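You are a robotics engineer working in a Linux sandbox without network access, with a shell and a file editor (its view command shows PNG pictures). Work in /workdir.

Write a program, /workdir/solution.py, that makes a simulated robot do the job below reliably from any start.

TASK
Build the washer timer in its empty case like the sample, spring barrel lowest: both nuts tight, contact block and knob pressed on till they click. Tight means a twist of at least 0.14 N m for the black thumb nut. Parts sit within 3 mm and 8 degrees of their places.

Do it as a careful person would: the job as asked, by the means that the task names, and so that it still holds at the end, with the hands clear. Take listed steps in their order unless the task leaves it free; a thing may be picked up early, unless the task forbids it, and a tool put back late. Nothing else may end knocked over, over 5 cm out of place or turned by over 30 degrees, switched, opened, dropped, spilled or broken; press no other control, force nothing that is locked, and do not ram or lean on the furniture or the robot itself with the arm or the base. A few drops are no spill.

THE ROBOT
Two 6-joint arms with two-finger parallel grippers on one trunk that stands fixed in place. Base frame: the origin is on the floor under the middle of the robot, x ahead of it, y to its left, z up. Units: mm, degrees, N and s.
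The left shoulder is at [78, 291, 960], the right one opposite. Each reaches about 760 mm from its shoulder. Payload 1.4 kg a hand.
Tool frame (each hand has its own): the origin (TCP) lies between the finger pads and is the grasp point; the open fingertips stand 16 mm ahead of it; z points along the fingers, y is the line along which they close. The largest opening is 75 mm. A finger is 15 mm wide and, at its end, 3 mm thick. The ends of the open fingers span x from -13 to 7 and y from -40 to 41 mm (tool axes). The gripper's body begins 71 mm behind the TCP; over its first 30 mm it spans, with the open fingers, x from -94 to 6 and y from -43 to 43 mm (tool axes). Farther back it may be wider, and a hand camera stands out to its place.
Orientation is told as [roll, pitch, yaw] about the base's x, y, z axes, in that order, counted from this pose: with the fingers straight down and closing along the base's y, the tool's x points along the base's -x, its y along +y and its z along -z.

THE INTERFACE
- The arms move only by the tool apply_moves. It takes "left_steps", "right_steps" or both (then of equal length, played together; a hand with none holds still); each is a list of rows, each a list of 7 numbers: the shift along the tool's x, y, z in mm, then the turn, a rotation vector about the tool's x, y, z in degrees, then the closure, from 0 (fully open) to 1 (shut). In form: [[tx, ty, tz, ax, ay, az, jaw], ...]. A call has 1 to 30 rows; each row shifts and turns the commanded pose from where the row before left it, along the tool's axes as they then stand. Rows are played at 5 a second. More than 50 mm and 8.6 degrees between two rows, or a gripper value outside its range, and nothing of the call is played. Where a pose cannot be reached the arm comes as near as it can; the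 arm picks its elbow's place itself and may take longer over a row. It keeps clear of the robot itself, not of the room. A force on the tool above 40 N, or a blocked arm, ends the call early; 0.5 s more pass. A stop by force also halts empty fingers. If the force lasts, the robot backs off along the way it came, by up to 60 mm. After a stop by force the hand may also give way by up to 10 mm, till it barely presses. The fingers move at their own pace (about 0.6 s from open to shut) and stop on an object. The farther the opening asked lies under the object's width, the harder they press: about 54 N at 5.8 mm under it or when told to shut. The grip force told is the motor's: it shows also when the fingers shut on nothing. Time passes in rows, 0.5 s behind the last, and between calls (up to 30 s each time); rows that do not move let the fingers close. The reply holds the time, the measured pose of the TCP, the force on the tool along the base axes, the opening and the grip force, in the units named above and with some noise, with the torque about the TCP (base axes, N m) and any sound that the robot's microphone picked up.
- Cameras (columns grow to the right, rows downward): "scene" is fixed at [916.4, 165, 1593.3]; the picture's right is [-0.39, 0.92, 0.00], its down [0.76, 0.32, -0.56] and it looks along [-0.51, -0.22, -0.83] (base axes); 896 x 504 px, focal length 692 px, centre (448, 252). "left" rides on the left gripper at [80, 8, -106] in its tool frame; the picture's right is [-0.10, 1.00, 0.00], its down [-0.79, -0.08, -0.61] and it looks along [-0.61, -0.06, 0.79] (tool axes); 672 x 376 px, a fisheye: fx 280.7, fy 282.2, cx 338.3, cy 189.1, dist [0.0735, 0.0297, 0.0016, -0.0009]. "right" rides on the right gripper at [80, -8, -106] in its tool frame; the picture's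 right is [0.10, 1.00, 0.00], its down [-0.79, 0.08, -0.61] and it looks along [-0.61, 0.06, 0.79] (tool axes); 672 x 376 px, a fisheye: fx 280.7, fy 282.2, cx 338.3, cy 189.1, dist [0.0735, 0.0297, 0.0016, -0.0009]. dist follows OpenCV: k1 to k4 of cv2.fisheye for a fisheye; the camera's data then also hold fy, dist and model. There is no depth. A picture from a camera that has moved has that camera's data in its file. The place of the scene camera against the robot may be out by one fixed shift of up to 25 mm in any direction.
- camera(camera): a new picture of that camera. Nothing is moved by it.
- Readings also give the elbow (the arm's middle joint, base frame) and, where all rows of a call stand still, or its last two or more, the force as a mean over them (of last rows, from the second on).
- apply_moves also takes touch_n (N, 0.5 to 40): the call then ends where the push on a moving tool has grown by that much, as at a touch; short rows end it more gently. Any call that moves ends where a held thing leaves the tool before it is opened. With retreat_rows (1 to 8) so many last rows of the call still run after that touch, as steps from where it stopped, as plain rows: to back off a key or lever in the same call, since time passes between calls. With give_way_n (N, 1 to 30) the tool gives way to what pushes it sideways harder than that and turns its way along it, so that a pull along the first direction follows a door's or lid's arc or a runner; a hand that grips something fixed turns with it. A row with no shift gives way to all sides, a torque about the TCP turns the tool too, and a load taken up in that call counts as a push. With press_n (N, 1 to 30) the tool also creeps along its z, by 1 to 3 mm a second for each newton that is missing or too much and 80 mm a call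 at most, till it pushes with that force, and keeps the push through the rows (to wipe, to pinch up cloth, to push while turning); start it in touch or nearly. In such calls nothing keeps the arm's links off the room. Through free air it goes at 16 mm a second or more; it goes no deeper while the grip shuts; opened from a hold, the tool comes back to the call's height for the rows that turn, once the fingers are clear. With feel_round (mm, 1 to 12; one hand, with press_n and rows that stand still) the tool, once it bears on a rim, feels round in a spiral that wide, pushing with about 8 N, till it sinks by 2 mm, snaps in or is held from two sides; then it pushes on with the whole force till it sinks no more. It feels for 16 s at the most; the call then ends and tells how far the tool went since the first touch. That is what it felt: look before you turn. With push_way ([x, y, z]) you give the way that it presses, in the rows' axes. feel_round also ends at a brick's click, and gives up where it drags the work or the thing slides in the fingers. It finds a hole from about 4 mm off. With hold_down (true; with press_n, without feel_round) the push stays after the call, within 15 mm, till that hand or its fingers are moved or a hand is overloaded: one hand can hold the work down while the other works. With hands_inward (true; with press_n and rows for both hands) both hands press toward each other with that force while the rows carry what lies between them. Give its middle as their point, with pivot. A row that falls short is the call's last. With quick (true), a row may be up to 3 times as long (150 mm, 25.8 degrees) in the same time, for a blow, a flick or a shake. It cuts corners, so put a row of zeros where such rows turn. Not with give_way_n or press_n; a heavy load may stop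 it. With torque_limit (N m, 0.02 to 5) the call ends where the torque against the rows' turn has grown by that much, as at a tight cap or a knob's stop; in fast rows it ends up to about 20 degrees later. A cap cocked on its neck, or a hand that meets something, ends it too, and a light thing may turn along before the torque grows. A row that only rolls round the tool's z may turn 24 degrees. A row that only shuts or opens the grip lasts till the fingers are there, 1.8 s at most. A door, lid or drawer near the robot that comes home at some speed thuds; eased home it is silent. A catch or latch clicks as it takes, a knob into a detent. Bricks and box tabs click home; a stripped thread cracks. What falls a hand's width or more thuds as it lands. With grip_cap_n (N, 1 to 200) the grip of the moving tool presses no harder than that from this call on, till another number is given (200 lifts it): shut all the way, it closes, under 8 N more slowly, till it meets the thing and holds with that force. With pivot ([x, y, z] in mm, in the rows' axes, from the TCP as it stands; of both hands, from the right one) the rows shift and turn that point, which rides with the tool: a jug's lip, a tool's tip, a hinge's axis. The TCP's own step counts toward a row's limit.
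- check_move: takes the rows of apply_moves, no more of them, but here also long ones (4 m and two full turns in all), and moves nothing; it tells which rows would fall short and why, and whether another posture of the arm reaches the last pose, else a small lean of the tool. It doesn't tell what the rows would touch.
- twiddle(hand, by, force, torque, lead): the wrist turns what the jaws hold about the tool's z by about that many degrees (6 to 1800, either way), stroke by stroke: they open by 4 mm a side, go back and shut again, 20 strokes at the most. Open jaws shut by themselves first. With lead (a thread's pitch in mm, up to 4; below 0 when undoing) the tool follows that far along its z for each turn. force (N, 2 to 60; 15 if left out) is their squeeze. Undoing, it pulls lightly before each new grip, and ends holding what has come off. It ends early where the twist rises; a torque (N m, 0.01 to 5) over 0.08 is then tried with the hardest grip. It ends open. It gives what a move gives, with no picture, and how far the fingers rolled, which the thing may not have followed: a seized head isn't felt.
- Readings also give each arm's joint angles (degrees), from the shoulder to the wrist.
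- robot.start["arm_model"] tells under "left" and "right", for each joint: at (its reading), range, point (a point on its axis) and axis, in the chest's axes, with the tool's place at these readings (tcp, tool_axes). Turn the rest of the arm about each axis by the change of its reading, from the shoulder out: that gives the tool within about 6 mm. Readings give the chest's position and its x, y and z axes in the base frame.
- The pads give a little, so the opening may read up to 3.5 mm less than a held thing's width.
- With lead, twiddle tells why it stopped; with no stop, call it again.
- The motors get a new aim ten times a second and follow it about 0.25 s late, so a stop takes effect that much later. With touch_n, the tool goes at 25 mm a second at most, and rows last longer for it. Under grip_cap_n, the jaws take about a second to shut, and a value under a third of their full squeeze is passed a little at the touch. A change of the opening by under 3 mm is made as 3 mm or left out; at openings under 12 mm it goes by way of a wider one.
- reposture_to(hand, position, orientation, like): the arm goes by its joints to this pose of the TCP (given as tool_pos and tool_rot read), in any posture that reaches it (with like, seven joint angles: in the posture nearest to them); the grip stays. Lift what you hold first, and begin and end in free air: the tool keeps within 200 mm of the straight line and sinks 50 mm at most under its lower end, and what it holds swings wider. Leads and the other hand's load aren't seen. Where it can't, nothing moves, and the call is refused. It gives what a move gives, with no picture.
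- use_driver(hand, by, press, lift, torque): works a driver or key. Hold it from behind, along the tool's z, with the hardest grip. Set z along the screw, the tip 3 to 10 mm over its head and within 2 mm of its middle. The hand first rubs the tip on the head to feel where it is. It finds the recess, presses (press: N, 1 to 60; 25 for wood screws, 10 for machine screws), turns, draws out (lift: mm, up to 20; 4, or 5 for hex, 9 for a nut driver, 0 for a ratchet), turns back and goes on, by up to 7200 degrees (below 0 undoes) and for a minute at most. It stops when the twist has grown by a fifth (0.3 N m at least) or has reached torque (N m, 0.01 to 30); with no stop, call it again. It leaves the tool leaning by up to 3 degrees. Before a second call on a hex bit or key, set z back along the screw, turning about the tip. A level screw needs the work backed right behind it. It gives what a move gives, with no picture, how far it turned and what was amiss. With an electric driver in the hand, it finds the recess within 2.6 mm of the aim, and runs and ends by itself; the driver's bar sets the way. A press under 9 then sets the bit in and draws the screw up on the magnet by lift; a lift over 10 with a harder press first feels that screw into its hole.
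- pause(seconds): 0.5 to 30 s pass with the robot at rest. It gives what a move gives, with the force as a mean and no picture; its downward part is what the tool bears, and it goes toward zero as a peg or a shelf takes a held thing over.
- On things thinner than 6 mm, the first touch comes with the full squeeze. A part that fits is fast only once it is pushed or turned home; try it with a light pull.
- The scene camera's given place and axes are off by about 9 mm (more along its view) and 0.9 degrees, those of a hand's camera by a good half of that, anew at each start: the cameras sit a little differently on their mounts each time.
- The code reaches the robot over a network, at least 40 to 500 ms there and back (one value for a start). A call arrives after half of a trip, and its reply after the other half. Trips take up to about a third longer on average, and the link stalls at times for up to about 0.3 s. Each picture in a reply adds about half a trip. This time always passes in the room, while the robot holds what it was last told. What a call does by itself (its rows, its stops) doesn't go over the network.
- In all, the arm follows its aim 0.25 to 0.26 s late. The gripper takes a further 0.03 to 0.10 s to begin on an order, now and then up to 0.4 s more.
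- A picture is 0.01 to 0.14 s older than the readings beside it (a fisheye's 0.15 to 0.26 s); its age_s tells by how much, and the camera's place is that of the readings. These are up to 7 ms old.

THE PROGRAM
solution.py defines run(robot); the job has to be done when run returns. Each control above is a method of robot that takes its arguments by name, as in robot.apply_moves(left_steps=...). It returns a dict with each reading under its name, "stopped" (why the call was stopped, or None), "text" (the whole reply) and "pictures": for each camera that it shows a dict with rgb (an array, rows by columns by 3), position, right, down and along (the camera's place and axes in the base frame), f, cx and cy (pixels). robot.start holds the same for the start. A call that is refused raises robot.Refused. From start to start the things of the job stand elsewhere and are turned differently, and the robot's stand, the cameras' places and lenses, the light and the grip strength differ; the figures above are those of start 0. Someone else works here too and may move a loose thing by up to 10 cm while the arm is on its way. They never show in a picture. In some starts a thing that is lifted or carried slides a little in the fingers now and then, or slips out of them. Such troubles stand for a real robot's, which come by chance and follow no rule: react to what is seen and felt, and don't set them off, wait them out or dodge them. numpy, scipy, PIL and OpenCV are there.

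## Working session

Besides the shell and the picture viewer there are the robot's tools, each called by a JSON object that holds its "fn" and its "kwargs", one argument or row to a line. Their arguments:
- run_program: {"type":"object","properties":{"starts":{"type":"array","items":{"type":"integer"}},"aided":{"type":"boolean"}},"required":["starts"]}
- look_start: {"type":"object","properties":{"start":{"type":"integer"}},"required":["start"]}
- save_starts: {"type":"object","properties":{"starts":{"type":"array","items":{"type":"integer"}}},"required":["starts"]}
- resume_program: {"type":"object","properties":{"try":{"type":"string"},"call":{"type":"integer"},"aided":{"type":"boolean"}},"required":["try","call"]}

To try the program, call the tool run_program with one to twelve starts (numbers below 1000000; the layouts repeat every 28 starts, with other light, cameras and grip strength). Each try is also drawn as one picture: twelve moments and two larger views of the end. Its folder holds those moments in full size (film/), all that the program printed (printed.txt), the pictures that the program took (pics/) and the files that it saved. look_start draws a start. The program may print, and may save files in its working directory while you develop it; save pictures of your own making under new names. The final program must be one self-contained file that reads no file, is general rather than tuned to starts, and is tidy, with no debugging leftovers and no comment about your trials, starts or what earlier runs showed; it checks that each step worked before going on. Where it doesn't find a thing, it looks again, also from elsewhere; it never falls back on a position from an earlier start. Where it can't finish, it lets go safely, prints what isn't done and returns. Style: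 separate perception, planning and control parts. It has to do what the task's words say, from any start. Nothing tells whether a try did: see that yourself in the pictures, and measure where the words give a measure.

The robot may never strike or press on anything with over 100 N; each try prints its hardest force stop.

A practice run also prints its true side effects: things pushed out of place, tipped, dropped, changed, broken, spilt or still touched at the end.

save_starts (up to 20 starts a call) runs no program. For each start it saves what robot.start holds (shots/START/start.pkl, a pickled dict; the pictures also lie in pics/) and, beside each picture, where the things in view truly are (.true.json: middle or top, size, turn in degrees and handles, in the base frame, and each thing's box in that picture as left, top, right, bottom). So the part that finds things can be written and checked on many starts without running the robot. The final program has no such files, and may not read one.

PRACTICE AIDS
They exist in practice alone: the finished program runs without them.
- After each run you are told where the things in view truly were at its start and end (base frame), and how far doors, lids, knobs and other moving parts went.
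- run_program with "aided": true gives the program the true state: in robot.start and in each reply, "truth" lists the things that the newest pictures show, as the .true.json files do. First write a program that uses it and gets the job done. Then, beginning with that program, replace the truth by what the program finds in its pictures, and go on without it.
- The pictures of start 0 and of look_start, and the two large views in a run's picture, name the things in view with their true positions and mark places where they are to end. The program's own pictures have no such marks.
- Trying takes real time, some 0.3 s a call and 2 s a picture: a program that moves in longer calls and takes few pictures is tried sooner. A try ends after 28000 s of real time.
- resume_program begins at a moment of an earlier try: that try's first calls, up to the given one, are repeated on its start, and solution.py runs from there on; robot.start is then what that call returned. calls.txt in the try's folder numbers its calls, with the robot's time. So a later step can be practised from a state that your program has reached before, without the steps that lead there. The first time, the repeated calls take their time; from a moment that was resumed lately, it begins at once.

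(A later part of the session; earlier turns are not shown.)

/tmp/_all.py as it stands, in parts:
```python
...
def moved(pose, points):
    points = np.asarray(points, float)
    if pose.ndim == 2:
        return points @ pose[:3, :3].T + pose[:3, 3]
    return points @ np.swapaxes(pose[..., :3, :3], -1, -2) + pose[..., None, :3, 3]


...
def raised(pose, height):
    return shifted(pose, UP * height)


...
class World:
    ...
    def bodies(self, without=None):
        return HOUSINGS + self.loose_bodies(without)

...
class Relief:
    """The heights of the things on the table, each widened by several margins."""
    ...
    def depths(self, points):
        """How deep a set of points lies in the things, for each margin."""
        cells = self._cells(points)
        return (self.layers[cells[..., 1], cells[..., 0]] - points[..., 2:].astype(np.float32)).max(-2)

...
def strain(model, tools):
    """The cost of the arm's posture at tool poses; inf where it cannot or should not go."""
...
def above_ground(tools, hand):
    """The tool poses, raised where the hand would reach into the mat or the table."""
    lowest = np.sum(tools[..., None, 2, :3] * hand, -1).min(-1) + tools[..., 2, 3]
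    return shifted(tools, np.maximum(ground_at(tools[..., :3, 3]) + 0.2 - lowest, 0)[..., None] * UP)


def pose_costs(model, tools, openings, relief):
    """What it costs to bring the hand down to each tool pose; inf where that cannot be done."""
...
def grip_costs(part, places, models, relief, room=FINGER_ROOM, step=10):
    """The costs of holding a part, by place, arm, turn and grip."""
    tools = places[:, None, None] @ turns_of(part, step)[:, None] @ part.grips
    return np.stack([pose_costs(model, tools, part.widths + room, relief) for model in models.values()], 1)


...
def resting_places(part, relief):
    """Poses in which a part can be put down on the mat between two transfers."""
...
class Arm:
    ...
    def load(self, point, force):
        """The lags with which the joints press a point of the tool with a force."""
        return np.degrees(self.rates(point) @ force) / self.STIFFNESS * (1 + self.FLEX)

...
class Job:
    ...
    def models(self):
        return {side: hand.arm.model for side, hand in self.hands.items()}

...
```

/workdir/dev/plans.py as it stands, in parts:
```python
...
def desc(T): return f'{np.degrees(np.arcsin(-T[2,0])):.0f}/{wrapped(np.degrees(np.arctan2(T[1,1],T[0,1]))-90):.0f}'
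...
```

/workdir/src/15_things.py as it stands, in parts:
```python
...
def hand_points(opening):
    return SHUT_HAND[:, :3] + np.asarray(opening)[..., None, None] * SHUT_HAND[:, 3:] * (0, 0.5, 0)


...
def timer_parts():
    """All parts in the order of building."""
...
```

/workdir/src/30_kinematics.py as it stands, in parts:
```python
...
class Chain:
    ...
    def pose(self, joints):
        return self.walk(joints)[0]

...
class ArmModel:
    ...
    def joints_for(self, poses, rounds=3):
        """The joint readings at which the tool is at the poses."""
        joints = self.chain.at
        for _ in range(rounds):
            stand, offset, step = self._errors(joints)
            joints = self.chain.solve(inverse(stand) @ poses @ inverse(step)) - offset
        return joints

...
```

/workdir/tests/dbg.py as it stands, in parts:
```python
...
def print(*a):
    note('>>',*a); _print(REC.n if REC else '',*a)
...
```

{"fn": "run_program", "kwargs": {
  "starts": [56,57,58,59,60,61,62,63,64,65,66,67],
  "aided": true
}}

```text
start 56: the program ran to its end; ended at 1510 s after 767 calls; force stops 0; side effects: none; picture: runs/026_start56/film.png
truly, at the start (base frame, mm): spring barrel middle [315.0, 193.0, 743.0], turned 23.0 degrees; white gear middle [253.0, 128.0, 742.0], turned 133.0 degrees; yellow gear middle [368.0, 233.0, 742.0], turned -129.0 degrees; blue gear middle [370.0, 79.0, 745.0], turned 65.0 degrees; brass gear middle [473.0, -28.0, 743.0], turned -104.0 degrees; switch cam middle [378.0, 5.0, 742.0], turned 67.0 degrees; timer top plate middle [651.0, -247.0, 750.0], turned -45.0 degrees; contact block middle [456.0, 198.0, 744.0], turned -159.0 degrees; black thumb nut middle [506.0, -123.0, 744.0], turned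 152.0 degrees; black thumb nut middle [622.0, -145.0, 744.0], turned 106.0 degrees; timer knob middle [459.0, 77.0, 747.0], turned -59.0 degrees; soldering gun plug middle [242.0, 490.0, 773.0], turned -54.0 degrees; power strip switch middle [268.0, 509.0, 765.0], turned to 12.0 degrees (shut -12.0, open 12.0); soldering gun cord middle [282.0, 536.0, 758.0]; power strip middle [307.0, 538.0, 748.0], turned -54.0 degrees; red analogue probe middle [422.0, 612.0, 784.0], turned -116.0 degrees
truly, at the end (base frame, mm): spring barrel middle [573.0, -18.0, 761.0], turned -1.0 degrees; white gear middle [620.0, -54.0, 762.0], turned -37.0 degrees; yellow gear middle [597.0, -50.0, 767.0], turned -160.0 degrees; blue gear middle [601.0, -25.0, 772.0], turned 95.0 degrees; brass gear middle [573.0, -18.0, 775.0], turned -104.0 degrees; switch cam middle [573.0, -18.0, 784.0], turned 55.0 degrees; timer top plate middle [589.0, -34.0, 793.0], turned -45.0 degrees; contact block middle [548.0, -43.0, 768.0], turned 135.0 degrees; black thumb nut middle [631.0, -76.0, 801.0], turned 66.0 degrees; black thumb nut middle [546.0, 9.0, 801.0], turned 99.0 degrees; timer knob middle [573.0, -18.0, 806.0], turned -92.0 degrees; soldering gun plug middle [242.0, 490.0, 773.0], turned -54.0 degrees; soldering gun cord middle [282.0, 536.0, 758.0]; power strip middle [307.0, 538.0, 748.0], turned -54.0 degrees; red multimeter probe middle [250.0, 697.0, 739.0], turned 115.0 degrees; black analogue probe middle [371.0, 694.0, 784.0], turned 167.0 degrees
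truly, parts that move: power strip switch turns from -12 (shut) to 12 (open) degrees: 12 at the start, 12 to 12 on the way, 12 at the end; red clip jaw turns from 0 (shut) to 28 (open) degrees: -0 at the start, -0 to -0 on the way, -0 at the end
246 the right hand finds no place to look from
273 the top plate is not where it was seen
767 the timer is built

start 57: the program ran to its end; ended at 1589 s after 743 calls; force stops 0; side effects: none; picture: runs/026_start57/film.png
truly, at the start (base frame, mm): spring barrel middle [449.0, 131.0, 746.0], turned 7.0 degrees; white gear middle [398.0, 95.0, 745.0], turned -29.0 degrees; yellow gear middle [444.0, -8.0, 745.0], turned -17.0 degrees; blue gear middle [304.0, 176.0, 744.0], turned 146.0 degrees; brass gear middle [288.0, 257.0, 740.0], turned -79.0 degrees; switch cam middle [333.0, 44.0, 742.0], turned 12.0 degrees; timer top plate middle [616.0, -211.0, 750.0], turned -45.0 degrees; contact block middle [514.0, -64.0, 744.0], turned 54.0 degrees; black thumb nut middle [267.0, 98.0, 744.0], turned -73.0 degrees; black thumb nut middle [575.0, -106.0, 744.0], turned -170.0 degrees; timer knob middle [398.0, 173.0, 747.0], turned -31.0 degrees; fan cord middle [572.0, 308.0, 742.0]; block battery middle [663.0, 126.0, 744.0], turned 125.0 degrees; soldering gun plug middle [207.0, 526.0, 773.0], turned -54.0 degrees
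truly, at the end (base frame, mm): spring barrel middle [538.0, 17.0, 761.0], turned -2.0 degrees; white gear middle [585.0, -19.0, 762.0], turned -29.0 degrees; yellow gear middle [562.0, -15.0, 767.0], turned -18.0 degrees; blue gear middle [566.0, 10.0, 772.0], turned 155.0 degrees; brass gear middle [538.0, 17.0, 775.0], turned -37.0 degrees; switch cam middle [538.0, 17.0, 784.0], turned 21.0 degrees; timer top plate middle [552.0, 2.0, 793.0], turned -45.0 degrees; contact block middle [513.0, -8.0, 768.0], turned 135.0 degrees; black thumb nut middle [595.0, -41.0, 801.0], turned 165.0 degrees; black thumb nut middle [511.0, 44.0, 801.0], turned 86.0 degrees; timer knob middle [537.0, 17.0, 806.0], turned -40.0 degrees; soldering gun plug middle [207.0, 526.0, 773.0], turned -54.0 degrees; power strip switch middle [233.0, 544.0, 765.0], turned to 12.0 degrees (shut -12.0, open 12.0); soldering gun cord middle [247.0, 571.0, 758.0]; power strip middle [272.0, 573.0, 748.0], turned -54.0 degrees; red analogue probe middle [387.0, 647.0, 784.0], turned -116.0 degrees
truly, parts that move: power strip switch turns from -12 (shut) to 12 (open) degrees: 12 at the start, 12 to 12 on the way, 12 at the end
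215 the contact block does not click
287 the top plate lies elsewhere
292 the top plate lies elsewhere
299 the top plate lies elsewhere
391 the top plate does not go on
400 the top plate lies elsewhere
743 the timer is built

start 58: the program ran to its end; ended at 1228 s after 628 calls; force stops 0; side effects: none; picture: runs/026_start58/film.png
truly, at the start (base frame, mm): spring barrel middle [461.0, 232.0, 746.0], turned 158.0 degrees; white gear middle [322.0, 353.0, 742.0], turned 125.0 degrees; yellow gear middle [255.0, 240.0, 745.0], turned 0.0 degrees; blue gear middle [423.0, 182.0, 745.0], turned 134.0 degrees; brass gear middle [346.0, 234.0, 743.0], turned -31.0 degrees; switch cam middle [550.0, 29.0, 742.0], turned 27.0 degrees; timer top plate middle [616.0, -70.0, 750.0], turned -45.0 degrees; contact block middle [518.0, 75.0, 744.0], turned -142.0 degrees; black thumb nut middle [448.0, 89.0, 744.0], turned 132.0 degrees; black thumb nut middle [481.0, 18.0, 744.0], turned -2.0 degrees; timer knob middle [294.0, 306.0, 746.0], turned -167.0 degrees; fan cord middle [572.0, 450.0, 742.0]; soldering gun plug middle [207.0, 667.0, 773.0], turned -54.0 degrees; power strip switch middle [233.0, 686.0, 765.0], turned to 12.0 degrees (shut -12.0, open 12.0); block battery middle [663.0, 268.0, 744.0], turned 125.0 degrees
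truly, at the end (base frame, mm): white gear middle [585.0, 122.0, 762.0], turned 33.0 degrees; yellow gear middle [562.0, 126.0, 767.0], turned -92.0 degrees; blue gear middle [566.0, 151.0, 772.0], turned 107.0 degrees; brass gear middle [538.0, 158.0, 775.0], turned -50.0 degrees; switch cam middle [537.0, 158.0, 784.0], turned -3.0 degrees; timer top plate middle [553.0, 144.0, 793.0], turned -45.0 degrees; contact block middle [513.0, 134.0, 768.0], turned 135.0 degrees; black thumb nut middle [511.0, 185.0, 801.0], turned 95.0 degrees; black thumb nut middle [595.0, 100.0, 801.0], turned -29.0 degrees; timer knob middle [537.0, 158.0, 806.0], turned -177.0 degrees; soldering gun plug middle [207.0, 667.0, 773.0], turned -54.0 degrees; power strip switch middle [233.0, 686.0, 765.0], turned to 12.0 degrees (shut -12.0, open 12.0); soldering gun cord middle [247.0, 712.0, 758.0]; power strip middle [272.0, 714.0, 748.0], turned -54.0 degrees; red multimeter probe middle [215.0, 874.0, 739.0], turned 115.0 degrees
truly, parts that move: power strip switch turns from -12 (shut) to 12 (open) degrees: 12 at the start, 12 to 12 on the way, 12 at the end
550 the knob does not click
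595 the knob does not click
628 the timer is built

start 59: the program ran to its end; ended at 1212 s after 589 calls; force stops 0; side effects: none; picture: runs/026_start59/film.png
truly, at the start (base frame, mm): spring barrel middle [515.0, 249.0, 746.0], turned 20.0 degrees; white gear middle [366.0, 320.0, 745.0], turned -45.0 degrees; yellow gear middle [262.0, 354.0, 742.0], turned -100.0 degrees; blue gear middle [429.0, 268.0, 745.0], turned -129.0 degrees; brass gear middle [328.0, 247.0, 743.0], turned -171.0 degrees; switch cam middle [422.0, 110.0, 742.0], turned 149.0 degrees; timer top plate middle [615.0, -72.0, 750.0], turned -44.0 degrees; contact block middle [310.0, 422.0, 741.0], turned -77.0 degrees; black thumb nut middle [449.0, 323.0, 744.0], turned 19.0 degrees; black thumb nut middle [535.0, 60.0, 744.0], turned 100.0 degrees; timer knob middle [402.0, 199.0, 747.0], turned -179.0 degrees; fan cord middle [572.0, 450.0, 742.0]; soldering gun plug middle [207.0, 667.0, 773.0], turned -54.0 degrees
truly, at the end (base frame, mm): spring barrel middle [537.0, 158.0, 761.0], turned 10.0 degrees; white gear middle [584.0, 123.0, 762.0], turned -84.0 degrees; yellow gear middle [562.0, 127.0, 767.0], turned -37.0 degrees; blue gear middle [566.0, 151.0, 772.0], turned -169.0 degrees; brass gear middle [537.0, 159.0, 775.0], turned 179.0 degrees; switch cam middle [538.0, 158.0, 784.0], turned 161.0 degrees; timer top plate middle [553.0, 143.0, 793.0], turned -44.0 degrees; contact block middle [513.0, 134.0, 768.0], turned 135.0 degrees; black thumb nut middle [511.0, 185.0, 801.0], turned -143.0 degrees; black thumb nut middle [595.0, 100.0, 801.0], turned -34.0 degrees; timer knob middle [537.0, 158.0, 806.0], turned -179.0 degrees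; soldering gun plug middle [207.0, 667.0, 773.0], turned -54.0 degrees; power strip switch middle [233.0, 686.0, 765.0], turned to 12.0 degrees (shut -12.0, open 12.0); soldering gun cord middle [247.0, 712.0, 758.0]; power strip middle [272.0, 714.0, 748.0], turned -54.0 degrees; steel cap middle [437.0, 682.0, 743.0], turned -45.0 degrees
truly, parts that move: power strip switch turns from -12 (shut) to 12 (open) degrees: 12 at the start, 12 to 12 on the way, 12 at the end
212 the fingers do not get round the contact block
589 the timer is built

start 60: the program ran to its end; ended at 1433 s after 695 calls; force stops 0; side effects: none; picture: runs/026_start60/film.png
truly, at the start (base frame, mm): spring barrel middle [388.0, 239.0, 746.0], turned -118.0 degrees; white gear middle [370.0, 305.0, 744.0], turned -122.0 degrees; yellow gear middle [524.0, 6.0, 745.0], turned 68.0 degrees; blue gear middle [375.0, 379.0, 742.0], turned -136.0 degrees; brass gear middle [501.0, 222.0, 743.0], turned 178.0 degrees; switch cam middle [297.0, 285.0, 739.0], turned -111.0 degrees; timer top plate middle [651.0, -105.0, 750.0], turned -45.0 degrees; contact block middle [423.0, 175.0, 744.0], turned 105.0 degrees; black thumb nut middle [414.0, 83.0, 744.0], turned 37.0 degrees; black thumb nut middle [649.0, 29.0, 744.0], turned 30.0 degrees; timer knob middle [483.0, 98.0, 747.0], turned 166.0 degrees; fan cord middle [608.0, 414.0, 742.0]; block battery middle [699.0, 232.0, 744.0], turned 125.0 degrees
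truly, at the end (base frame, mm): spring barrel middle [573.0, 123.0, 761.0], turned -138.0 degrees; white gear middle [620.0, 87.0, 762.0], turned -163.0 degrees; yellow gear middle [597.0, 91.0, 767.0], turned 78.0 degrees; blue gear middle [602.0, 116.0, 772.0], turned -172.0 degrees; brass gear middle [573.0, 123.0, 775.0], turned 168.0 degrees; switch cam middle [573.0, 123.0, 784.0], turned 169.0 degrees; timer top plate middle [589.0, 108.0, 793.0], turned -45.0 degrees; contact block middle [548.0, 98.0, 768.0], turned 135.0 degrees; black thumb nut middle [631.0, 65.0, 801.0], turned -68.0 degrees; black thumb nut middle [546.0, 150.0, 801.0], turned -24.0 degrees; timer knob middle [573.0, 123.0, 806.0], turned 149.0 degrees; soldering gun plug middle [242.0, 632.0, 773.0], turned -54.0 degrees; power strip switch middle [268.0, 650.0, 765.0], turned to 12.0 degrees (shut -12.0, open 12.0); soldering gun cord middle [283.0, 677.0, 758.0]; power strip middle [307.0, 679.0, 748.0], turned -54.0 degrees; steel cap middle [472.0, 647.0, 743.0], turned -45.0 degrees
truly, parts that move: power strip switch turns from -12 (shut) to 12 (open) degrees: 12 at the start, 12 to 12 on the way, 12 at the end
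76 the white gear is not between the fingers
343 the top plate is not between the fingers
695 the timer is built

start 61: the program ran to its end; ended at 1120 s after 461 calls; force stops 1, the hardest at 40 N; side effects: none; picture: runs/026_start61/film.png
truly, at the start (base frame, mm): spring barrel middle [299.0, 292.0, 743.0], turned -45.0 degrees; white gear middle [391.0, 328.0, 742.0], turned -179.0 degrees; yellow gear middle [482.0, 91.0, 745.0], turned 3.0 degrees; blue gear middle [541.0, 6.0, 745.0], turned 16.0 degrees; brass gear middle [486.0, 204.0, 743.0], turned 129.0 degrees; switch cam middle [664.0, -26.0, 742.0], turned -104.0 degrees; timer top plate middle [687.0, -140.0, 750.0], turned -45.0 degrees; contact block middle [387.0, 94.0, 744.0], turned -91.0 degrees; black thumb nut middle [429.0, 168.0, 744.0], turned -80.0 degrees; black thumb nut middle [364.0, 160.0, 744.0], turned -27.0 degrees; timer knob middle [337.0, 256.0, 744.0], turned 140.0 degrees; fan cord middle [643.0, 379.0, 742.0]; soldering gun plug middle [277.0, 597.0, 773.0], turned -54.0 degrees; power strip switch middle [303.0, 615.0, 765.0], turned to 12.0 degrees (shut -12.0, open 12.0)
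truly, at the end (base frame, mm): spring barrel middle [608.0, 88.0, 761.0], turned -2.0 degrees; white gear middle [656.0, 52.0, 762.0], turned 121.0 degrees; yellow gear middle [633.0, 56.0, 767.0], turned 1.0 degrees; blue gear middle [637.0, 81.0, 772.0], turned 32.0 degrees; brass gear middle [608.0, 88.0, 775.0], turned 109.0 degrees; switch cam middle [608.0, 87.0, 784.0], turned -109.0 degrees; timer top plate middle [687.0, -140.0, 750.0], turned -45.0 degrees; contact block middle [583.0, 63.0, 768.0], turned 134.0 degrees; black thumb nut middle [429.0, 168.0, 744.0], turned -80.0 degrees; black thumb nut middle [364.0, 160.0, 744.0], turned -27.0 degrees; timer knob middle [337.0, 256.0, 744.0], turned 140.0 degrees; soldering gun plug middle [277.0, 597.0, 773.0], turned -54.0 degrees; power strip switch middle [303.0, 615.0, 765.0], turned to 12.0 degrees (shut -12.0, open 12.0); soldering gun cord middle [318.0, 642.0, 758.0]; power strip middle [342.0, 644.0, 748.0], turned -54.0 degrees; red multimeter probe middle [286.0, 803.0, 739.0], turned 115.0 degrees
truly, parts that move: power strip switch turns from -12 (shut) to 12 (open) degrees: 12 at the start, 12 to 12 on the way, 12 at the end
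114 the brass gear lies elsewhere
244 the contact block does not go on
301 the contact block does not click
362 the contact block does not click
434 no hand can take the top plate
436 no hand can take the top plate
438 no hand can take the top plate
440 no hand can take the top plate
442 no hand can take the top plate
444 no hand can take the top plate
446 no hand can take the top plate
448 no hand can take the top plate
450 no hand can take the top plate
452 no hand can take the top plate
454 no hand can take the top plate
456 no hand can take the top plate
458 no hand can take the top plate
460 no hand can take the top plate
461 not done: top plate, thumb nut, thumb nut, knob

start 62: the program ran to its end; ended at 1555 s after 746 calls; force stops 0; side effects: none; picture: runs/026_start62/film.png
truly, at the start (base frame, mm): spring barrel middle [530.0, 150.0, 746.0], turned -41.0 degrees; white gear middle [357.0, 283.0, 742.0], turned 148.0 degrees; yellow gear middle [442.0, 94.0, 745.0], turned -115.0 degrees; blue gear middle [353.0, 88.0, 745.0], turned 24.0 degrees; brass gear middle [476.0, 212.0, 743.0], turned -46.0 degrees; switch cam middle [477.0, 53.0, 742.0], turned 53.0 degrees; timer top plate middle [651.0, -176.0, 750.0], turned -45.0 degrees; contact block middle [533.0, -24.0, 744.0], turned 102.0 degrees; black thumb nut middle [466.0, -20.0, 744.0], turned 172.0 degrees; black thumb nut middle [619.0, 103.0, 744.0], turned 70.0 degrees; timer knob middle [344.0, 198.0, 747.0], turned -34.0 degrees; fan cord middle [608.0, 344.0, 742.0]; soldering gun plug middle [242.0, 561.0, 773.0], turned -54.0 degrees; power strip switch middle [268.0, 579.0, 765.0], turned to 12.0 degrees (shut -12.0, open 12.0); fan plug middle [549.0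, 542.0, 769.0], turned -55.0 degrees; soldering gun cord middle [283.0, 606.0, 758.0]
truly, at the end (base frame, mm): spring barrel middle [573.0, 52.0, 761.0], turned -49.0 degrees; white gear middle [620.0, 16.0, 762.0], turned 120.0 degrees; yellow gear middle [597.0, 20.0, 767.0], turned -124.0 degrees; blue gear middle [601.0, 45.0, 772.0], turned 36.0 degrees; brass gear middle [573.0, 52.0, 775.0], turned -55.0 degrees; switch cam middle [573.0, 52.0, 784.0], turned 63.0 degrees; timer top plate middle [589.0, 37.0, 793.0], turned -45.0 degrees; contact block middle [548.0, 28.0, 768.0], turned 135.0 degrees; black thumb nut middle [631.0, -6.0, 801.0], turned 129.0 degrees; black thumb nut middle [546.0, 79.0, 801.0], turned -18.0 degrees; timer knob middle [573.0, 52.0, 806.0], turned -124.0 degrees
truly, parts that move: power strip switch turns from -12 (shut) to 12 (open) degrees: 12 at the start, 12 to 12 on the way, 12 at the end; fan dial turns from 90 (shut) to 180 (open) degrees: 90 at the start, 90 to 90 on the way, 90 at the end
55 the white gear lies elsewhere
285 the top plate lies elsewhere
311 the top plate lies elsewhere
710 the left arm did not get where it was sent
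746 the timer is built

start 63: the program ran to its end; ended at 786 s after 315 calls; force stops 0; side effects: none; picture: runs/026_start63/film.png
truly, at the start (base frame, mm): spring barrel middle [435.0, 161.0, 746.0], turned 128.0 degrees; white gear middle [236.0, 182.0, 744.0], turned -64.0 degrees; yellow gear middle [344.0, 130.0, 745.0], turned -73.0 degrees; blue gear middle [203.0, 285.0, 742.0], turned -76.0 degrees; brass gear middle [382.0, 203.0, 743.0], turned -112.0 degrees; switch cam middle [312.0, 301.0, 739.0], turned -51.0 degrees; timer top plate middle [581.0, -176.0, 750.0], turned -45.0 degrees; contact block middle [443.0, 6.0, 744.0], turned 63.0 degrees; black thumb nut middle [521.0, -89.0, 744.0], turned -157.0 degrees; black thumb nut middle [306.0, 66.0, 744.0], turned -148.0 degrees; timer knob middle [373.0, 56.0, 747.0], turned 145.0 degrees; fan cord middle [537.0, 344.0, 742.0]; block battery middle [628.0, 162.0, 744.0], turned 125.0 degrees
truly, at the end (base frame, mm): spring barrel middle [502.0, 52.0, 761.0], turned 118.0 degrees; white gear middle [549.0, 17.0, 762.0], turned -4.0 degrees; yellow gear middle [527.0, 21.0, 767.0], turned -53.0 degrees; blue gear middle [171.0, 281.0, 742.0], turned -75.0 degrees; brass gear middle [382.0, 203.0, 743.0], turned -112.0 degrees; switch cam middle [311.0, 301.0, 739.0], turned -50.0 degrees; timer top plate middle [581.0, -176.0, 750.0], turned -45.0 degrees; contact block middle [443.0, 6.0, 744.0], turned 63.0 degrees; black thumb nut middle [521.0, -89.0, 744.0], turned -157.0 degrees; black thumb nut middle [306.0, 66.0, 744.0], turned -148.0 degrees; timer knob middle [373.0, 56.0, 747.0], turned 145.0 degrees; soldering gun plug middle [171.0, 561.0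, 773.0], turned -54.0 degrees; power strip switch middle [197.0, 580.0, 765.0], turned to 12.0 degrees (shut -12.0, open 12.0); soldering gun cord middle [212.0, 606.0, 758.0]; power strip middle [236.0, 608.0, 748.0], turned -54.0 degrees; steel wire middle [386.0, 669.0, 782.0], turned -45.0 degrees
truly, parts that move: power strip switch turns from -12 (shut) to 12 (open) degrees: 12 at the start, 12 to 12 on the way, 12 at the end
57 the white gear lies elsewhere
63 the white gear is not where it was seen
151 the fingers do not get round the blue gear
155 the blue gear is not where it was seen
203 the blue gear is nowhere to be seen
250 the fingers do not get round the blue gear
282 the fingers do not get round the blue gear
312 the fingers do not get round the blue gear
314 the left hand finds no place to look from
314 the left hand finds no place to look from
314 the left hand finds no place to look from
314 the left hand finds no place to look from
314 the left hand finds no place to look from
314 the left hand finds no place to look from
314 the left hand finds no place to look from
314 the left hand finds no place to look from
315 not done: blue gear, brass gear, switch cam, contact block, top plate, thumb nut, thumb nut, knob

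start 64: the program ran to its end; ended at 1087 s after 531 calls; force stops 0; side effects: none; picture: runs/026_start64/film.png
truly, at the start (base frame, mm): spring barrel middle [285.0, 53.0, 743.0], turned -148.0 degrees; white gear middle [300.0, -183.0, 745.0], turned 106.0 degrees; yellow gear middle [465.0, -319.0, 745.0], turned -88.0 degrees; blue gear middle [354.0, -41.0, 745.0], turned 92.0 degrees; brass gear middle [386.0, -170.0, 743.0], turned 123.0 degrees; switch cam middle [375.0, 52.0, 739.0], turned 178.0 degrees; timer top plate middle [286.0, -485.0, 750.0], turned -90.0 degrees; contact block middle [273.0, -369.0, 744.0], turned 131.0 degrees; black thumb nut middle [238.0, -455.0, 744.0], turned -111.0 degrees; black thumb nut middle [398.0, -388.0, 744.0], turned -170.0 degrees; timer knob middle [318.0, -307.0, 747.0], turned -158.0 degrees; block battery middle [558.0, -340.0, 744.0], turned 100.0 degrees; block battery middle [558.0, -280.0, 744.0], turned 80.0 degrees; dusting brush middle [589.0, -468.0, 741.0], turned -10.0 degrees; fan cord middle [623.0, -87.0, 742.0]; cartridge fuse middle [648.0, -341.0, 741.0], turned -70.0 degrees
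truly, at the end (base frame, mm): spring barrel middle [392.0, -268.0, 761.0], turned 170.0 degrees; white gear middle [400.0, -326.0, 762.0], turned 167.0 degrees; yellow gear middle [387.0, -307.0, 767.0], turned -137.0 degrees; blue gear middle [408.0, -293.0, 772.0], turned -169.0 degrees; brass gear middle [392.0, -268.0, 775.0], turned 91.0 degrees; switch cam middle [392.0, -268.0, 784.0], turned 136.0 degrees; timer top plate middle [392.0, -289.0, 793.0], turned -90.0 degrees; contact block middle [357.0, -268.0, 768.0], turned 90.0 degrees; black thumb nut middle [392.0, -230.0, 801.0], turned 153.0 degrees; black thumb nut middle [392.0, -350.0, 801.0], turned -146.0 degrees; timer knob middle [392.0, -268.0, 806.0], turned 153.0 degrees
truly, parts that move: power strip switch turns from -12 (shut) to 12 (open) degrees: 12 at the start, 12 to 12 on the way, 12 at the end
531 the timer is built

start 65: the program ran to its end; ended at 1186 s after 586 calls; force stops 0; side effects: none; picture: runs/026_start65/film.png
truly, at the start (base frame, mm): spring barrel middle [271.0, 276.0, 743.0], turned -57.0 degrees; white gear middle [334.0, 355.0, 742.0], turned 19.0 degrees; yellow gear middle [632.0, 96.0, 745.0], turned -54.0 degrees; blue gear middle [407.0, 52.0, 745.0], turned -157.0 degrees; brass gear middle [473.0, 158.0, 743.0], turned -38.0 degrees; switch cam middle [355.0, 276.0, 742.0], turned -67.0 degrees; timer top plate middle [613.0, -141.0, 750.0], turned -41.0 degrees; contact block middle [297.0, 115.0, 744.0], turned -24.0 degrees; black thumb nut middle [373.0, 226.0, 744.0], turned 156.0 degrees; black thumb nut middle [450.0, 219.0, 744.0], turned -69.0 degrees; timer knob middle [368.0, 138.0, 747.0], turned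 -174.0 degrees; fan cord middle [572.0, 379.0, 742.0]; block battery middle [663.0, 197.0, 744.0], turned 125.0 degrees; soldering gun plug middle [207.0, 596.0, 773.0], turned -54.0 degrees
truly, at the end (base frame, mm): spring barrel middle [538.0, 88.0, 761.0], turned 1.0 degrees; yellow gear middle [562.0, 56.0, 767.0], turned 16.0 degrees; blue gear middle [566.0, 81.0, 772.0], turned -167.0 degrees; brass gear middle [538.0, 88.0, 775.0], turned -44.0 degrees; switch cam middle [537.0, 88.0, 784.0], turned -72.0 degrees; timer top plate middle [553.0, 72.0, 793.0], turned -45.0 degrees; contact block middle [513.0, 63.0, 768.0], turned 135.0 degrees; black thumb nut middle [511.0, 115.0, 801.0], turned 86.0 degrees; black thumb nut middle [595.0, 30.0, 801.0], turned -131.0 degrees; timer knob middle [537.0, 88.0, 806.0], turned -165.0 degrees; soldering gun plug middle [207.0, 596.0, 773.0], turned -54.0 degrees; power strip switch middle [233.0, 615.0, 765.0], turned to 12.0 degrees (shut -12.0, open 12.0); soldering gun cord middle [247.0, 642.0, 758.0]; power strip middle [272.0, 643.0, 748.0], turned -54.0 degrees; red analogue probe middle [387.0, 717.0, 784.0], turned -116.0 degrees; thermostat middle [478.0, 639.0, 790.0], turned -10.0 degrees
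truly, parts that move: power strip switch turns from -12 (shut) to 12 (open) degrees: 12 at the start, 12 to 12 on the way, 12 at the end
586 the timer is built

start 66: the program ran to its end; ended at 1178 s after 581 calls; force stops 0; side effects: none; picture: runs/026_start66/film.png
truly, at the start (base frame, mm): spring barrel middle [540.0, -183.0, 746.0], turned 84.0 degrees; white gear middle [271.0, 125.0, 742.0], turned -124.0 degrees; yellow gear middle [409.0, 137.0, 745.0], turned -98.0 degrees; blue gear middle [343.0, 86.0, 745.0], turned 11.0 degrees; brass gear middle [401.0, 15.0, 743.0], turned 47.0 degrees; switch cam middle [441.0, -37.0, 742.0], turned 93.0 degrees; timer top plate middle [616.0, -282.0, 750.0], turned -45.0 degrees; contact block middle [514.0, 72.0, 744.0], turned -36.0 degrees; black thumb nut middle [303.0, 21.0, 744.0], turned 116.0 degrees; black thumb nut middle [355.0, -23.0, 744.0], turned 34.0 degrees; timer knob middle [582.0, 5.0, 747.0], turned 121.0 degrees; soldering gun plug middle [207.0, 455.0, 773.0], turned -54.0 degrees; fan cord middle [572.0, 238.0, 742.0]; power strip switch middle [233.0, 473.0, 765.0], turned to 12.0 degrees (shut -12.0, open 12.0)
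truly, at the end (base frame, mm): white gear middle [585.0, -89.0, 762.0], turned 132.0 degrees; yellow gear middle [562.0, -85.0, 767.0], turned -119.0 degrees; blue gear middle [566.0, -60.0, 772.0], turned 29.0 degrees; brass gear middle [537.0, -54.0, 775.0], turned -3.0 degrees; switch cam middle [537.0, -53.0, 784.0], turned 124.0 degrees; timer top plate middle [553.0, -68.0, 793.0], turned -45.0 degrees; contact block middle [513.0, -78.0, 768.0], turned 135.0 degrees; black thumb nut middle [595.0, -112.0, 801.0], turned 8.0 degrees; black thumb nut middle [511.0, -27.0, 801.0], turned -27.0 degrees; timer knob middle [537.0, -54.0, 806.0], turned 83.0 degrees; soldering gun plug middle [207.0, 455.0, 773.0], turned -54.0 degrees; power strip switch middle [233.0, 473.0, 765.0], turned to 12.0 degrees (shut -12.0, open 12.0); soldering gun cord middle [247.0, 500.0, 758.0]; power strip middle [272.0, 502.0, 748.0], turned -54.0 degrees; red analogue probe middle [387.0, 576.0, 784.0], turned -116.0 degrees; red multimeter probe middle [215.0, 661.0, 739.0], turned 115.0 degrees
truly, parts that move: power strip switch turns from -12 (shut) to 12 (open) degrees: 12 at the start, 12 to 12 on the way, 12 at the end
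129 the right arm did not get where it was sent
581 the timer is built

start 67: the program ran to its end; ended at 1077 s after 538 calls; force stops 0; side effects: none; picture: runs/026_start67/film.png
truly, at the start (base frame, mm): spring barrel middle [224.0, 64.0, 746.0], turned 83.0 degrees; white gear middle [397.0, 91.0, 745.0], turned 21.0 degrees; yellow gear middle [352.0, 35.0, 745.0], turned -157.0 degrees; blue gear middle [301.0, 95.0, 745.0], turned 83.0 degrees; brass gear middle [356.0, 186.0, 743.0], turned -59.0 degrees; switch cam middle [202.0, 255.0, 739.0], turned 146.0 degrees; timer top plate middle [545.0, -211.0, 750.0], turned -45.0 degrees; contact block middle [243.0, 186.0, 743.0], turned -23.0 degrees; black thumb nut middle [357.0, -46.0, 744.0], turned 86.0 degrees; black thumb nut middle [259.0, 135.0, 744.0], turned -67.0 degrees; timer knob middle [267.0, 261.0, 744.0], turned 61.0 degrees; fan cord middle [501.0, 308.0, 742.0]; block battery middle [593.0, 126.0, 744.0], turned 125.0 degrees; block battery middle [636.0, 84.0, 744.0], turned 145.0 degrees; cartridge fuse middle [656.0, 190.0, 741.0], turned -45.0 degrees; fan plug middle [443.0, 507.0, 769.0], turned -55.0 degrees
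truly, at the end (base frame, mm): spring barrel middle [466.0, 17.0, 761.0], turned -17.0 degrees; white gear middle [514.0, -19.0, 762.0], turned -10.0 degrees; yellow gear middle [491.0, -15.0, 767.0], turned -168.0 degrees; blue gear middle [495.0, 10.0, 772.0], turned 94.0 degrees; brass gear middle [466.0, 17.0, 775.0], turned -80.0 degrees; switch cam middle [467.0, 17.0, 784.0], turned 6.0 degrees; timer top plate middle [482.0, 3.0, 793.0], turned -45.0 degrees; contact block middle [442.0, -8.0, 768.0], turned 134.0 degrees; black thumb nut middle [525.0, -41.0, 801.0], turned -155.0 degrees; black thumb nut middle [440.0, 44.0, 801.0], turned -68.0 degrees; timer knob middle [467.0, 17.0, 806.0], turned -54.0 degrees; soldering gun plug middle [136.0, 526.0, 773.0], turned -54.0 degrees; power strip switch middle [162.0, 544.0, 765.0], turned to 12.0 degrees (shut -12.0, open 12.0); soldering gun cord middle [177.0, 571.0, 758.0]; power strip middle [201.0, 573.0, 748.0], turned -54.0 degrees; red analogue probe middle [316.0, 647.0, 784.0], turned -116.0 degrees
truly, parts that move: power strip switch turns from -12 (shut) to 12 (open) degrees: 12 at the start, 12 to 12 on the way, 12 at the end
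538 the timer is built
```

```bash
cd /workdir/runs; awk -F'|' '$1>=128 && $1<=160' 026_start63/notes.txt | cut -c1-170; echo ...; awk -F'|' '$1>=225' 026_start63/notes.txt | grep -v cam | cut -c1-150 | head -60
```

```text
129|341      cam rejected 0.43/44 s0 [0.0 0.0 0.0]
129|341    fit 0.98/51 sink 1.2 [-1.2 -0.0 0.1] [-47.3 398.8 -2.5] lean 0
129|341   at grip: ahead -4.4 aside -0.8 deep -2.0 open 25
132|345      cam rejected 0.45/37 s0 [0.0 0.0 0.0]
132|345    fit 1.00/17 sink 1.2 [1.3 -1.0 0.3] [-45.7 397.7 -3.0] lean 0
132|345    hidden 0.12
133|347   deepen 2.0
134|348   deepen 2.0
136|350      cam rejected 0.39/22 s0 [0.0 0.0 0.0]
136|350    fit 0.00/0 sink 1.2 [0.0 -0.0 -0.0] [-47.4 398.7 -3.0] lean 0
136|350    hidden 0.00
136|350   at grip: ahead 9.5 aside 1.1 deep -1.7 open 25
139|353      cam rejected 0.45/34 s1 [0.0 0.0 0.0]
139|353    fit 1.00/17 sink 1.2 [0.3 2.2 0.1] [-47.3 400.6 -3.0] lean 0
139|353    hidden 0.06
140|355   deepen 2.0
141|356   deepen 2.1
143|358      cam rejected 0.40/44 s0 [0.0 0.0 0.0]
143|358    fit 1.00/53 sink 1.2 [-1.4 2.3 0.5] [-48.6 401.1 -2.6] lean 0
143|358   at grip: ahead -8.9 aside -0.2 deep -1.8 open 25
146|361      cam rejected 0.40/30 s0 [0.0 0.0 0.0]
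146|361    fit 0.00/0 sink 1.2 [-0.0 0.0 0.2] [-48.5 400.8 -3.0] lean 0
146|361    hidden 0.00
147|364   deepen 1.9
148|365   deepen 2.1
150|366      cam rejected 0.39/17 s0 [0.0 0.0 0.0]
150|366    fit 0.00/0 sink 1.2 [-0.0 0.1 0.5] [-48.8 401.0 -3.0] lean 0
150|366    hidden 0.00
150|366   at grip: ahead 6.7 aside 0.0 deep -1.4 open 25
151|368 >> the fingers do not get round the blue gear
153|371 == blue gear left 15 [-45.8 398.7 -2.5] -25/-40 [15.3 -3.0 26.9] -25/30 12.0
155|375      cam 0.70/148 s2 [-0.4 0.1 -0.0]
155|375    sight 0.00 [-4.0 3.0 0.0]
155|375    sight 0.00 [-4.0 3.0 0.0]
155|375 >> the blue gear is not where it was seen
158|382      cam 0.74/869 s0 [0.0 0.2 0.0]
160|386      cam 0.75/503 s0 [-0.2 -0.3 0.0]
...
225|660   deepen 2.8
226|662   deepen 3.1
228|663    fit 0.98/43 sink 0.9 [-1.5 1.4 0.5] [-52.1 403.0 -2.9] lean 0
228|663   at grip: ahead -5.2 aside 0.3 deep -2.9 open 25
231|666    fit 1.00/33 sink 0.9 [0.7 -0.6 0.8] [-51.8 402.8 -2.9] lean 0
232|669   deepen 3.6
233|670   deepen 3.9
235|671    fit 1.00/40 sink 0.9 [0.1 -0.7 0.5] [-51.9 402.3 -2.9] lean 0
235|671   at grip: ahead 5.7 aside -1.1 deep -3.5 open 25
238|674    fit 1.00/18 sink 0.9 [1.0 -0.9 0.4] [-51.0 401.7 -3.0] lean 0
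238|674    hidden 0.18
239|677   deepen 2.9
240|678   deepen 3.2
242|679    fit 1.00/42 sink 0.9 [-0.2 -0.0 0.5] [-52.0 402.4 -2.9] lean 0
242|679   at grip: ahead -3.8 aside 0.6 deep -2.9 open 25
245|682    fit 1.00/17 sink 0.9 [1.1 -0.9 0.6] [-50.5 401.4 -3.0] lean 0
245|682    hidden 0.14
246|685   deepen 3.2
247|686   deepen 3.5
249|687    fit 1.00/30 sink 0.9 [-1.0 0.3 0.7] [-52.9 402.6 -2.9] lean 0
249|687   at grip: ahead 3.7 aside -1.0 deep -3.3 open 25
250|689 >> the fingers do not get round the blue gear
252|693 == blue gear left 20 [-51.1 401.9 -2.6] -35/-50 [-50.0 240.0 0.0] -35/-50 12.0
254|697    sight 0.21 [-2.0 1.0 0.0]
254|697    sight 0.21 [-2.0 1.0 0.0]
254|697    fit 0.86/112 sink 1.0 [-0.0 -0.3 -0.4] [-53.2 402.5 -3.0] lean 0
256|700    fit 1.00/40 sink 0.9 [-0.2 0.2 0.8] [-53.2 402.3 -3.0] lean 0
257|702   deepen 3.7
258|703   deepen 4.0
260|705    fit 1.00/41 sink 1.0 [-2.1 2.5 0.8] [-55.1 405.1 -3.0] lean 0
260|705   at grip: ahead -2.9 aside 0.3 deep -3.7 open 25
263|708    fit 0.95/42 sink 0.9 [0.9 -1.5 0.6] [-54.2 403.5 -3.0] lean 0
264|710   deepen 3.4
265|712   deepen 3.8
267|713    fit 0.29/40 sink 1.0 [2.1 -0.8 0.6] [-52.1 402.7 -3.0] lean 0
267|713    hidden 0.73
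267|713   at grip: ahead 2.0 aside -0.1 deep -3.6 open 25
270|716    fit 1.00/37 sink 0.9 [-2.0 2.4 0.7] [-56.1 405.8 -3.2] lean 0
271|718   deepen 3.7
272|720   deepen 4.1
274|721    fit 1.00/16 sink 1.0 [-2.4 2.6 0.9] [-58.6 408.2 -3.0] lean 0
274|721   at grip: ahead -1.4 aside -0.1 deep -3.7 open 25
277|724    fit 1.00/17 sink 0.9 [0.9 -0.3 1.0] [-57.4 407.9 -3.0] lean 0
277|724    hidden 0.12
278|727   deepen 3.7
279|728   deepen 4.1
281|729    fit 1.00/16 sink 1.0 [-2.9 2.7 0.5] [-61.4 410.8 -3.0] lean 0
281|729    hidden 0.18
281|729   at grip: ahead 3.1 aside 0.2 deep -3.8 open 25
282|731 >> the fingers do not get round the blue gear
284|735 == blue gear left 22 [-53.2 402.5 -3.0] -35/-40 [-50.0 240.0 0.0] -35/-50 12.0
286|739    sight 0.17 [-7.0 7.0 0.0]
286|739    sight 0.17 [-7.0 7.0 0.0]
286|739    fit 0.93/83 sink 1.0 [-1.2 1.3 0.1] [-61.4 410.8 -2.9] lean 0
288|742    fit 1.00/16 sink 0.9 [0.9 -0.9 1.2] [-60.1 409.6 -3.0] lean 0
288|742    hidden 0.06
289|744   deepen 3.4
290|746   deepen 3.8
292|747    fit 0.88/16 sink 0.9 [-1.4 3.7 0.4] [-62.6 414.5 -3.0] lean 0
292|747    hidden 0.06
```

```bash
cd /workdir/runs; grep -E "==|survey|mount|>>" 026_start61/notes.txt | cut -c1-260 | head -24;  awk -F'|' '$1>=432 && $1<=438' 026_start61/notes.txt; cd ../dev; python3 plans.py 7 5
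```

```text
11|32 mount [4.0 -4.4 12.2 0.3 0.2 0.6] 0.9015151515151515
28|80 mount [2.0 -4.6 13.6 -0.0 -0.1 -0.4] 0.8787878787878788
32|88 survey sprin[-75.0 385.0 -3.0]0.76 white[15.0 346.0 -3.0]0.49 yello[-88.0 114.0 0.0]0.74 blue [-106.0 13.0 0.0]0.76 brass[-4.0 191.0 0.0]0.83 switc[-41.0 -98.0 0.0]0.59 conta[-143.0 172.0 6.0]0.40 top p[-107.0 -194.0 10.0]0.33 thumb[-122.0 246.0 0.0]0.58
33|125 == spring barrel left 4 [-75.0 385.0 -3.0] 25/-110 [0.0 22.0 15.0] 25/-70 12.0
52|165 == white gear left 6 [15.0 346.0 -3.0] 40/-10 [8.1 -36.5 16.9] 40/-70 12.0
70|205 == yellow gear left 7 [-88.0 114.0 0.0] 35/-70 [-5.5 -17.5 21.9] 35/-70 12.0
89|243 == blue gear left 10 [-106.0 13.0 0.0] 35/-80 [15.3 -3.0 26.9] 35/-70 12.0
112|287 == brass gear left 4 [-4.0 191.0 0.0] 30/-60 [0.0 22.0 31.8] 30/-70 12.0
114|293 >> the brass gear lies elsewhere
115|296 == brass gear left 4 [33.0 233.4 0.0] 30/-50 [0.0 22.0 31.8] 30/-70 12.0
134|331 == switch cam left 15 [-41.0 -98.0 0.0] 50/-75 [0.0 22.0 41.7] 50/-80 4.5
156|376 == contact block left 15 [-143.4 171.6 6.0] 45/-50 [-35.0 22.0 15.0] -45/-180 12.0
244|544 >> the contact block does not go on
255|577 == contact block right 16 [-141.5 173.8 6.0] 40/-50 [-140.0 120.0 1.3] -38/-120 12.0
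272|619 == contact block right 9 [-140.8 119.8 0.0] 40/60 [-35.0 22.0 15.0] 40/0 12.0
301|682 >> the contact block does not click
310|701 == contact block right 13 [-146.9 121.9 0.0] 40/60 [-35.0 22.0 15.0] 40/0 12.0
362|800 >> the contact block does not click
373|831 == contact block left 15 [-149.3 123.1 0.0] -0/-120 [-140.0 120.0 1.3] 12/-180 12.0
392|884 == contact block right 12 [-136.5 122.3 0.0] 40/1 [-35.0 22.0 15.0] 40/0 12.0
432|983 survey top p[-107.0 -194.0 10.0]0.34 thumb[-70.0 206.0 0.0]0.50 thumb[-122.0 246.0 0.0]0.40 knob[-74.0 334.0 -3.0]0.76
434|1001 >> no hand can take the top plate
436|1008 >> no hand can take the top plate
438|1017 >> no hand can take the top plate
432|983      cam 0.75/941 s1 [-0.3 0.1 0.1]
432|983 survey top p[-107.0 -194.0 10.0]0.34 thumb[-70.0 206.0 0.0]0.50 thumb[-122.0 246.0 0.0]0.40 knob[-74.0 334.0 -3.0]0.76
434|1001      cam 0.75/833 s4 [1.1 0.2 0.5]
434|1001    sight 0.42 [-1.0 0.0 0.0]
434|1001    fit 0.75/392 sink 0.4 [1.6 -0.9 -0.1] [-106.5 -194.6 9.9] lean 0
434|1001 >> no hand can take the top plate
436|1008      cam 0.74/892 s14 [-0.3 -0.1 -0.5]
436|1008    sight 0.36 [-1.0 0.0 0.0]
436|1008    fit 0.73/397 sink 0.4 [1.5 -0.0 -0.0] [-106.0 -194.6 9.9] lean 0
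436|1008 >> no hand can take the top plate
438|1017      cam 0.74/881 s9 [-0.2 0.3 0.1]
438|1017    sight 0.35 [-1.0 1.0 0.0]
438|1017    sight 0.35 [-1.0 1.0 0.0]
438|1017    fit 0.71/395 sink 0.4 [0.9 -1.1 -0.1] [-106.1 -194.7 9.8] lean 1
438|1017 >> no hand can take the top plate
5 2s top p(-106,-195) R14[45/-75>45/-15]y67 L5[35/-30>35/-90]y6
```

```bash
cd /workdir/dev; ls ../runs/026_start61/*.pkl; cat > st.py <<'EOF'
"""load a saved job state"""
exec(open('/workdir/dev/plans.py').read().split("if __name__")[0])
def state(run,n=None):
    fs=sorted(glob.glob(f'/workdir/runs/{run}/state_*.pkl'),key=lambda f:int(f.split('_')[-1][:-4])); f=fs[-1] if n is None else [f for f in fs if int(f.split('_')[-1][:-4])<=n][-1]
    class U(pickle.Unpickler):
        def persistent_load(s,k): return None if k[0]=='robot' else globals()[k[1]]
    job,n=U(open(f,'rb')).load(); fresh=timer_parts()
    for p,q in zip(job.world.parts,fresh): q.pose,q.done,q.mounted,q.score=p.pose,p.done,p.mounted,0
    job.world.parts=fresh
    return job
def show(u): return None if u is None else ('PULL',u.side,desc(u.hook),round(float(np.degrees(np.arcsin(u.hook[2,1])))),u.way.round(),round(u.cost,1)) if isinstance(u,Pull) else (u.side,u.room,desc(u.start@u.grip),desc(u.end@u.grip),u.grip[:2,3].round(),'seat' if u.final else u.end[:2,3],round(u.cost,1))
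EOF
cat > c61.py <<'EOF'
exec(open('st.py').read())
job=state('026_start61'); W=job.world; p=W.parts[7]; rel=Relief(W.bodies(p),p)
for side,m in job.models().items():
    print(side,m.shoulder_at,m.state[m.OFFSET], m.chain.limits.T)
    T=p.pose@p.grips; J=m.joints_for(T,rounds=2); st=strain(m,T); sh=strain(m,raised(T,40)); pts=moved(T,hand_points(52)); pc=pose_costs(m,T,52,rel)
    for k in np.argsort(-np.nan_to_num(J[:,2]))[:10]: print('  ',desc(T[k]),p.grips[k,:2,3].round(),J[k].round(),st[k].round(1),sh[k].round(1),rel.depths(pts[k]).round(),pc[k])
EOF
python3 c61.py; sed -n 1,155p ../src/30_kinematics.py | grep -n -A28 "def solve"
```

```text
../runs/026_start61/log.pkl
../runs/026_start61/state_112.pkl
../runs/026_start61/state_134.pkl
../runs/026_start61/state_156.pkl
../runs/026_start61/state_414.pkl
../runs/026_start61/state_5.pkl
../runs/026_start61/state_52.pkl
../runs/026_start61/state_70.pkl
../runs/026_start61/state_89.pkl
left [-231.93  543.06  181.1 ] [-0.07  0.23  0.33  1.76 -0.25 -1.27] [[-148.  -88.    2.  -88.    2. -118.]
 [ 173.  118.  175.   88.  178.  118.]]
   -40/105 [-1. 65.] [  36.   76.   51.   11.   94. -173.] inf inf [-28.  -1.  -1.   0.   4.] inf
   -40/90 [ 0. 65.] [ 32.  77.  50.  12.  82. 172.] inf inf [-7.  2.  2.  2. 11.] inf
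   -35/105 [-1. 64.] [  36.   80.   40.   23.   93. -173.] inf inf [-28.  -1.  -1.   1.   4.] inf
   -35/90 [ 0. 64.] [ 33.  81.  38.  24.  83. 172.] inf inf [-15.  -8.  -8.  -7.   4.] inf
   -40/75 [ 1. 65.] [ 29.  84.  34.  24.  70. 157.] inf inf [10. 10. 10. 17. 27.] inf
   50/-75 [-2. 68.] [36. 85. 25. 17. 94.  6.] inf inf [-24. -24. -24.  -4.   8.] inf
   50/105 [ 2. 52.] [  34.   88.   19.  121.   87. -177.] inf inf [-4. -2. -2.  2. 13.] inf
   50/90 [ -0. -28.] [ 37.  88.  19. 121.  96. 175.] inf inf [-10. -10.  -8.  -4.   8.] inf
   50/90 [-0. -8.] [ 37.  88.  19. 121.  96. 175.] inf inf [-24. -24. -23. -21.   8.] inf
   50/90 [-0. 12.] [ 37.  88.  19. 121.  96. 175.] inf inf [-24. -24. -24. -24.   8.] inf
right [-656.2   118.79  181.1 ] [-0.1   0.08 -1.03 -1.21 -1.06  1.71] [[-148.  -88.    2.  -88.    2. -118.]
 [ 173.  118.  175.   88.  178.  118.]]
   -40/105 [-1. 65.] [  31.   78.   46.   36.  125. -127.] inf inf [-28.  -1.  -1.   0.   4.] inf
   50/-75 [-2. 68.] [ 28.  76.  41.  32. 131.  44.] 1.3 1.7 [-24. -24. -24.  -4.   8.] 5.53881809209564
   -35/105 [-1. 64.] [  30.   80.   40.   44.  121. -126.] inf inf [-28.  -1.  -1.   1.   4.] inf
   -30/105 [-1. 64.] [  29.   83.   28.   54.  116. -126.] inf inf [-28.   0.   0.   1.   4.] inf
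   45/-75 [-2. 67.] [ 27.  83.  25.  45. 127.  45.] inf inf [-28. -28. -28.  -4.   4.] inf
   50/105 [ 2. 52.] [  13.   87.   20.  116.   60. -151.] inf inf [-4. -2. -2.  2. 13.] inf
   45/105 [ 2. 53.] [  14.   86.   20.  112.   62. -148.] inf inf [-5. -3. -3.  1.  4.] inf
   50/90 [ -0. -28.] [   6.   87.   20.  112.   55. -143.] inf inf [-10. -10.  -8.  -4.   8.] inf
   50/90 [-0. -8.] [   7.   87.   20.  111.   54. -142.] inf inf [-24. -24. -23. -21.   8.] inf
   -40/-75 [ 1. 55.] [ 11.  90.  20. 104.  66.  32.] inf inf [ 5.  5. 10. 15. 47.] inf
65:    def solve(self, poses):
66-        """The elbow-up joints for the poses; the arm is stretched towards those out of its reach."""
67-        middle = self.limits.mean(1)
68-        return middle + wrapped(self._angles(poses) - self.zeros - middle)
69-
70-
71-class ArmModel:
72-    """Where the fingers truly are for given joint readings; learnt from the hand's pictures.
73-
74-    The state holds a step of the arm's stand, an offset for each joint, the sag of four joints under
75-    the hand's weight, a step of the tool, and a last step that is forgotten as the arm moves on.
76-    """
77-    STAND, OFFSET, SAG, TOOL, LOCAL = slice(0, 6), slice(6, 12), slice(12, 16), slice(16, 22), slice(22, 28)
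78-    LOCAL_DOUBT = spread(0.9, 0.25)
79-
80-    def __init__(self, chain, stand):
81-        self.chain = chain
82-        self.shoulder = frame(origin=chain.points[1])
83-        self.stand, self.shoulder_at = stand, moved(stand, chain.points[0])
84-        self.state = np.zeros(28)
85-        self.doubt = np.diag(np.r_[[20] * 3, [1.5] * 3, 1, 1, 1.5, 3, 3, 3, [1.5] * 4, [1.5] * 3, [0.6] * 3,
86-                                   np.zeros(6)] ** 2)
87-        self.doubt[self.LOCAL, self.LOCAL] = self.LOCAL_DOUBT
88-        self.seen_at = None
89-
90-    def _memory(self, joints):
91-        if self.seen_at is None:
92-            return np.zeros(joints.shape[:-1])
93-        return np.exp(-0.5 * (length(joints - self.seen_at) / 25) ** 2 - 0.03)
```

```bash
cd /workdir/dev; cat > c61.py <<'EOF'
exec(open('st.py').read())
job=state('026_start61'); W=job.world; p=W.parts[7]; rel=Relief(W.bodies(p),p); M=job.models()
c0=grip_costs(p,p.pose[None],M,rel); k=c0[0,1,0].argmin(); print(np.isfinite(c0).sum(),k)
rests=resting_places(p,rel); c=grip_costs(p,rests,M,rel); print(len(rests),np.isfinite(c[:,1,0,k]).sum(),np.isfinite(c[:,1,0,k-1]).sum())
T=rests@p.grips[k]; h=hand_points(52); print((above_ground(T,h)-T)[0,2,3], np.isfinite(strain(M['right'],T)).sum(), moved(T[0],h)[moved(T[0],h)[:,2].argmin()],h[moved(T[0],h)[:,2].argmin()])
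cs=grip_costs(p,p.seat[None],M,rel)
for s in (0,1): print([(desc(p.seat@p.grips[j]),p.grips[j,1,3].round(),cs[0,s,0,j].round(1)) for j in np.argsort(cs[0,s,0])[:4]])
print([(q.name,q.pose[:2,3].round()) for q in W.parts[8:]])
EOF
python3 c61.py
```

```text
1 113
52 0 15
6.217776110832901 16 [-175.86  143.84   -6.02] [ 96.97   0.   -89.03]
[('20/-75', np.float64(63.0), np.float64(0.2)), ('25/-75', np.float64(64.0), np.float64(0.3)), ('25/-90', np.float64(64.0), np.float64(0.3)), ('25/-105', np.float64(64.0), np.float64(0.4))]
[('-40/-90', np.float64(-25.0), np.float64(inf)), ('-35/-90', np.float64(-24.0), np.float64(inf)), ('-30/-90', np.float64(-24.0), np.float64(inf)), ('-25/-90', np.float64(-24.0), np.float64(inf))]
[('thumb nut', array([-122.,  246.])), ('thumb nut', array([-70., 206.])), ('knob', array([-73., 335.]))]
```

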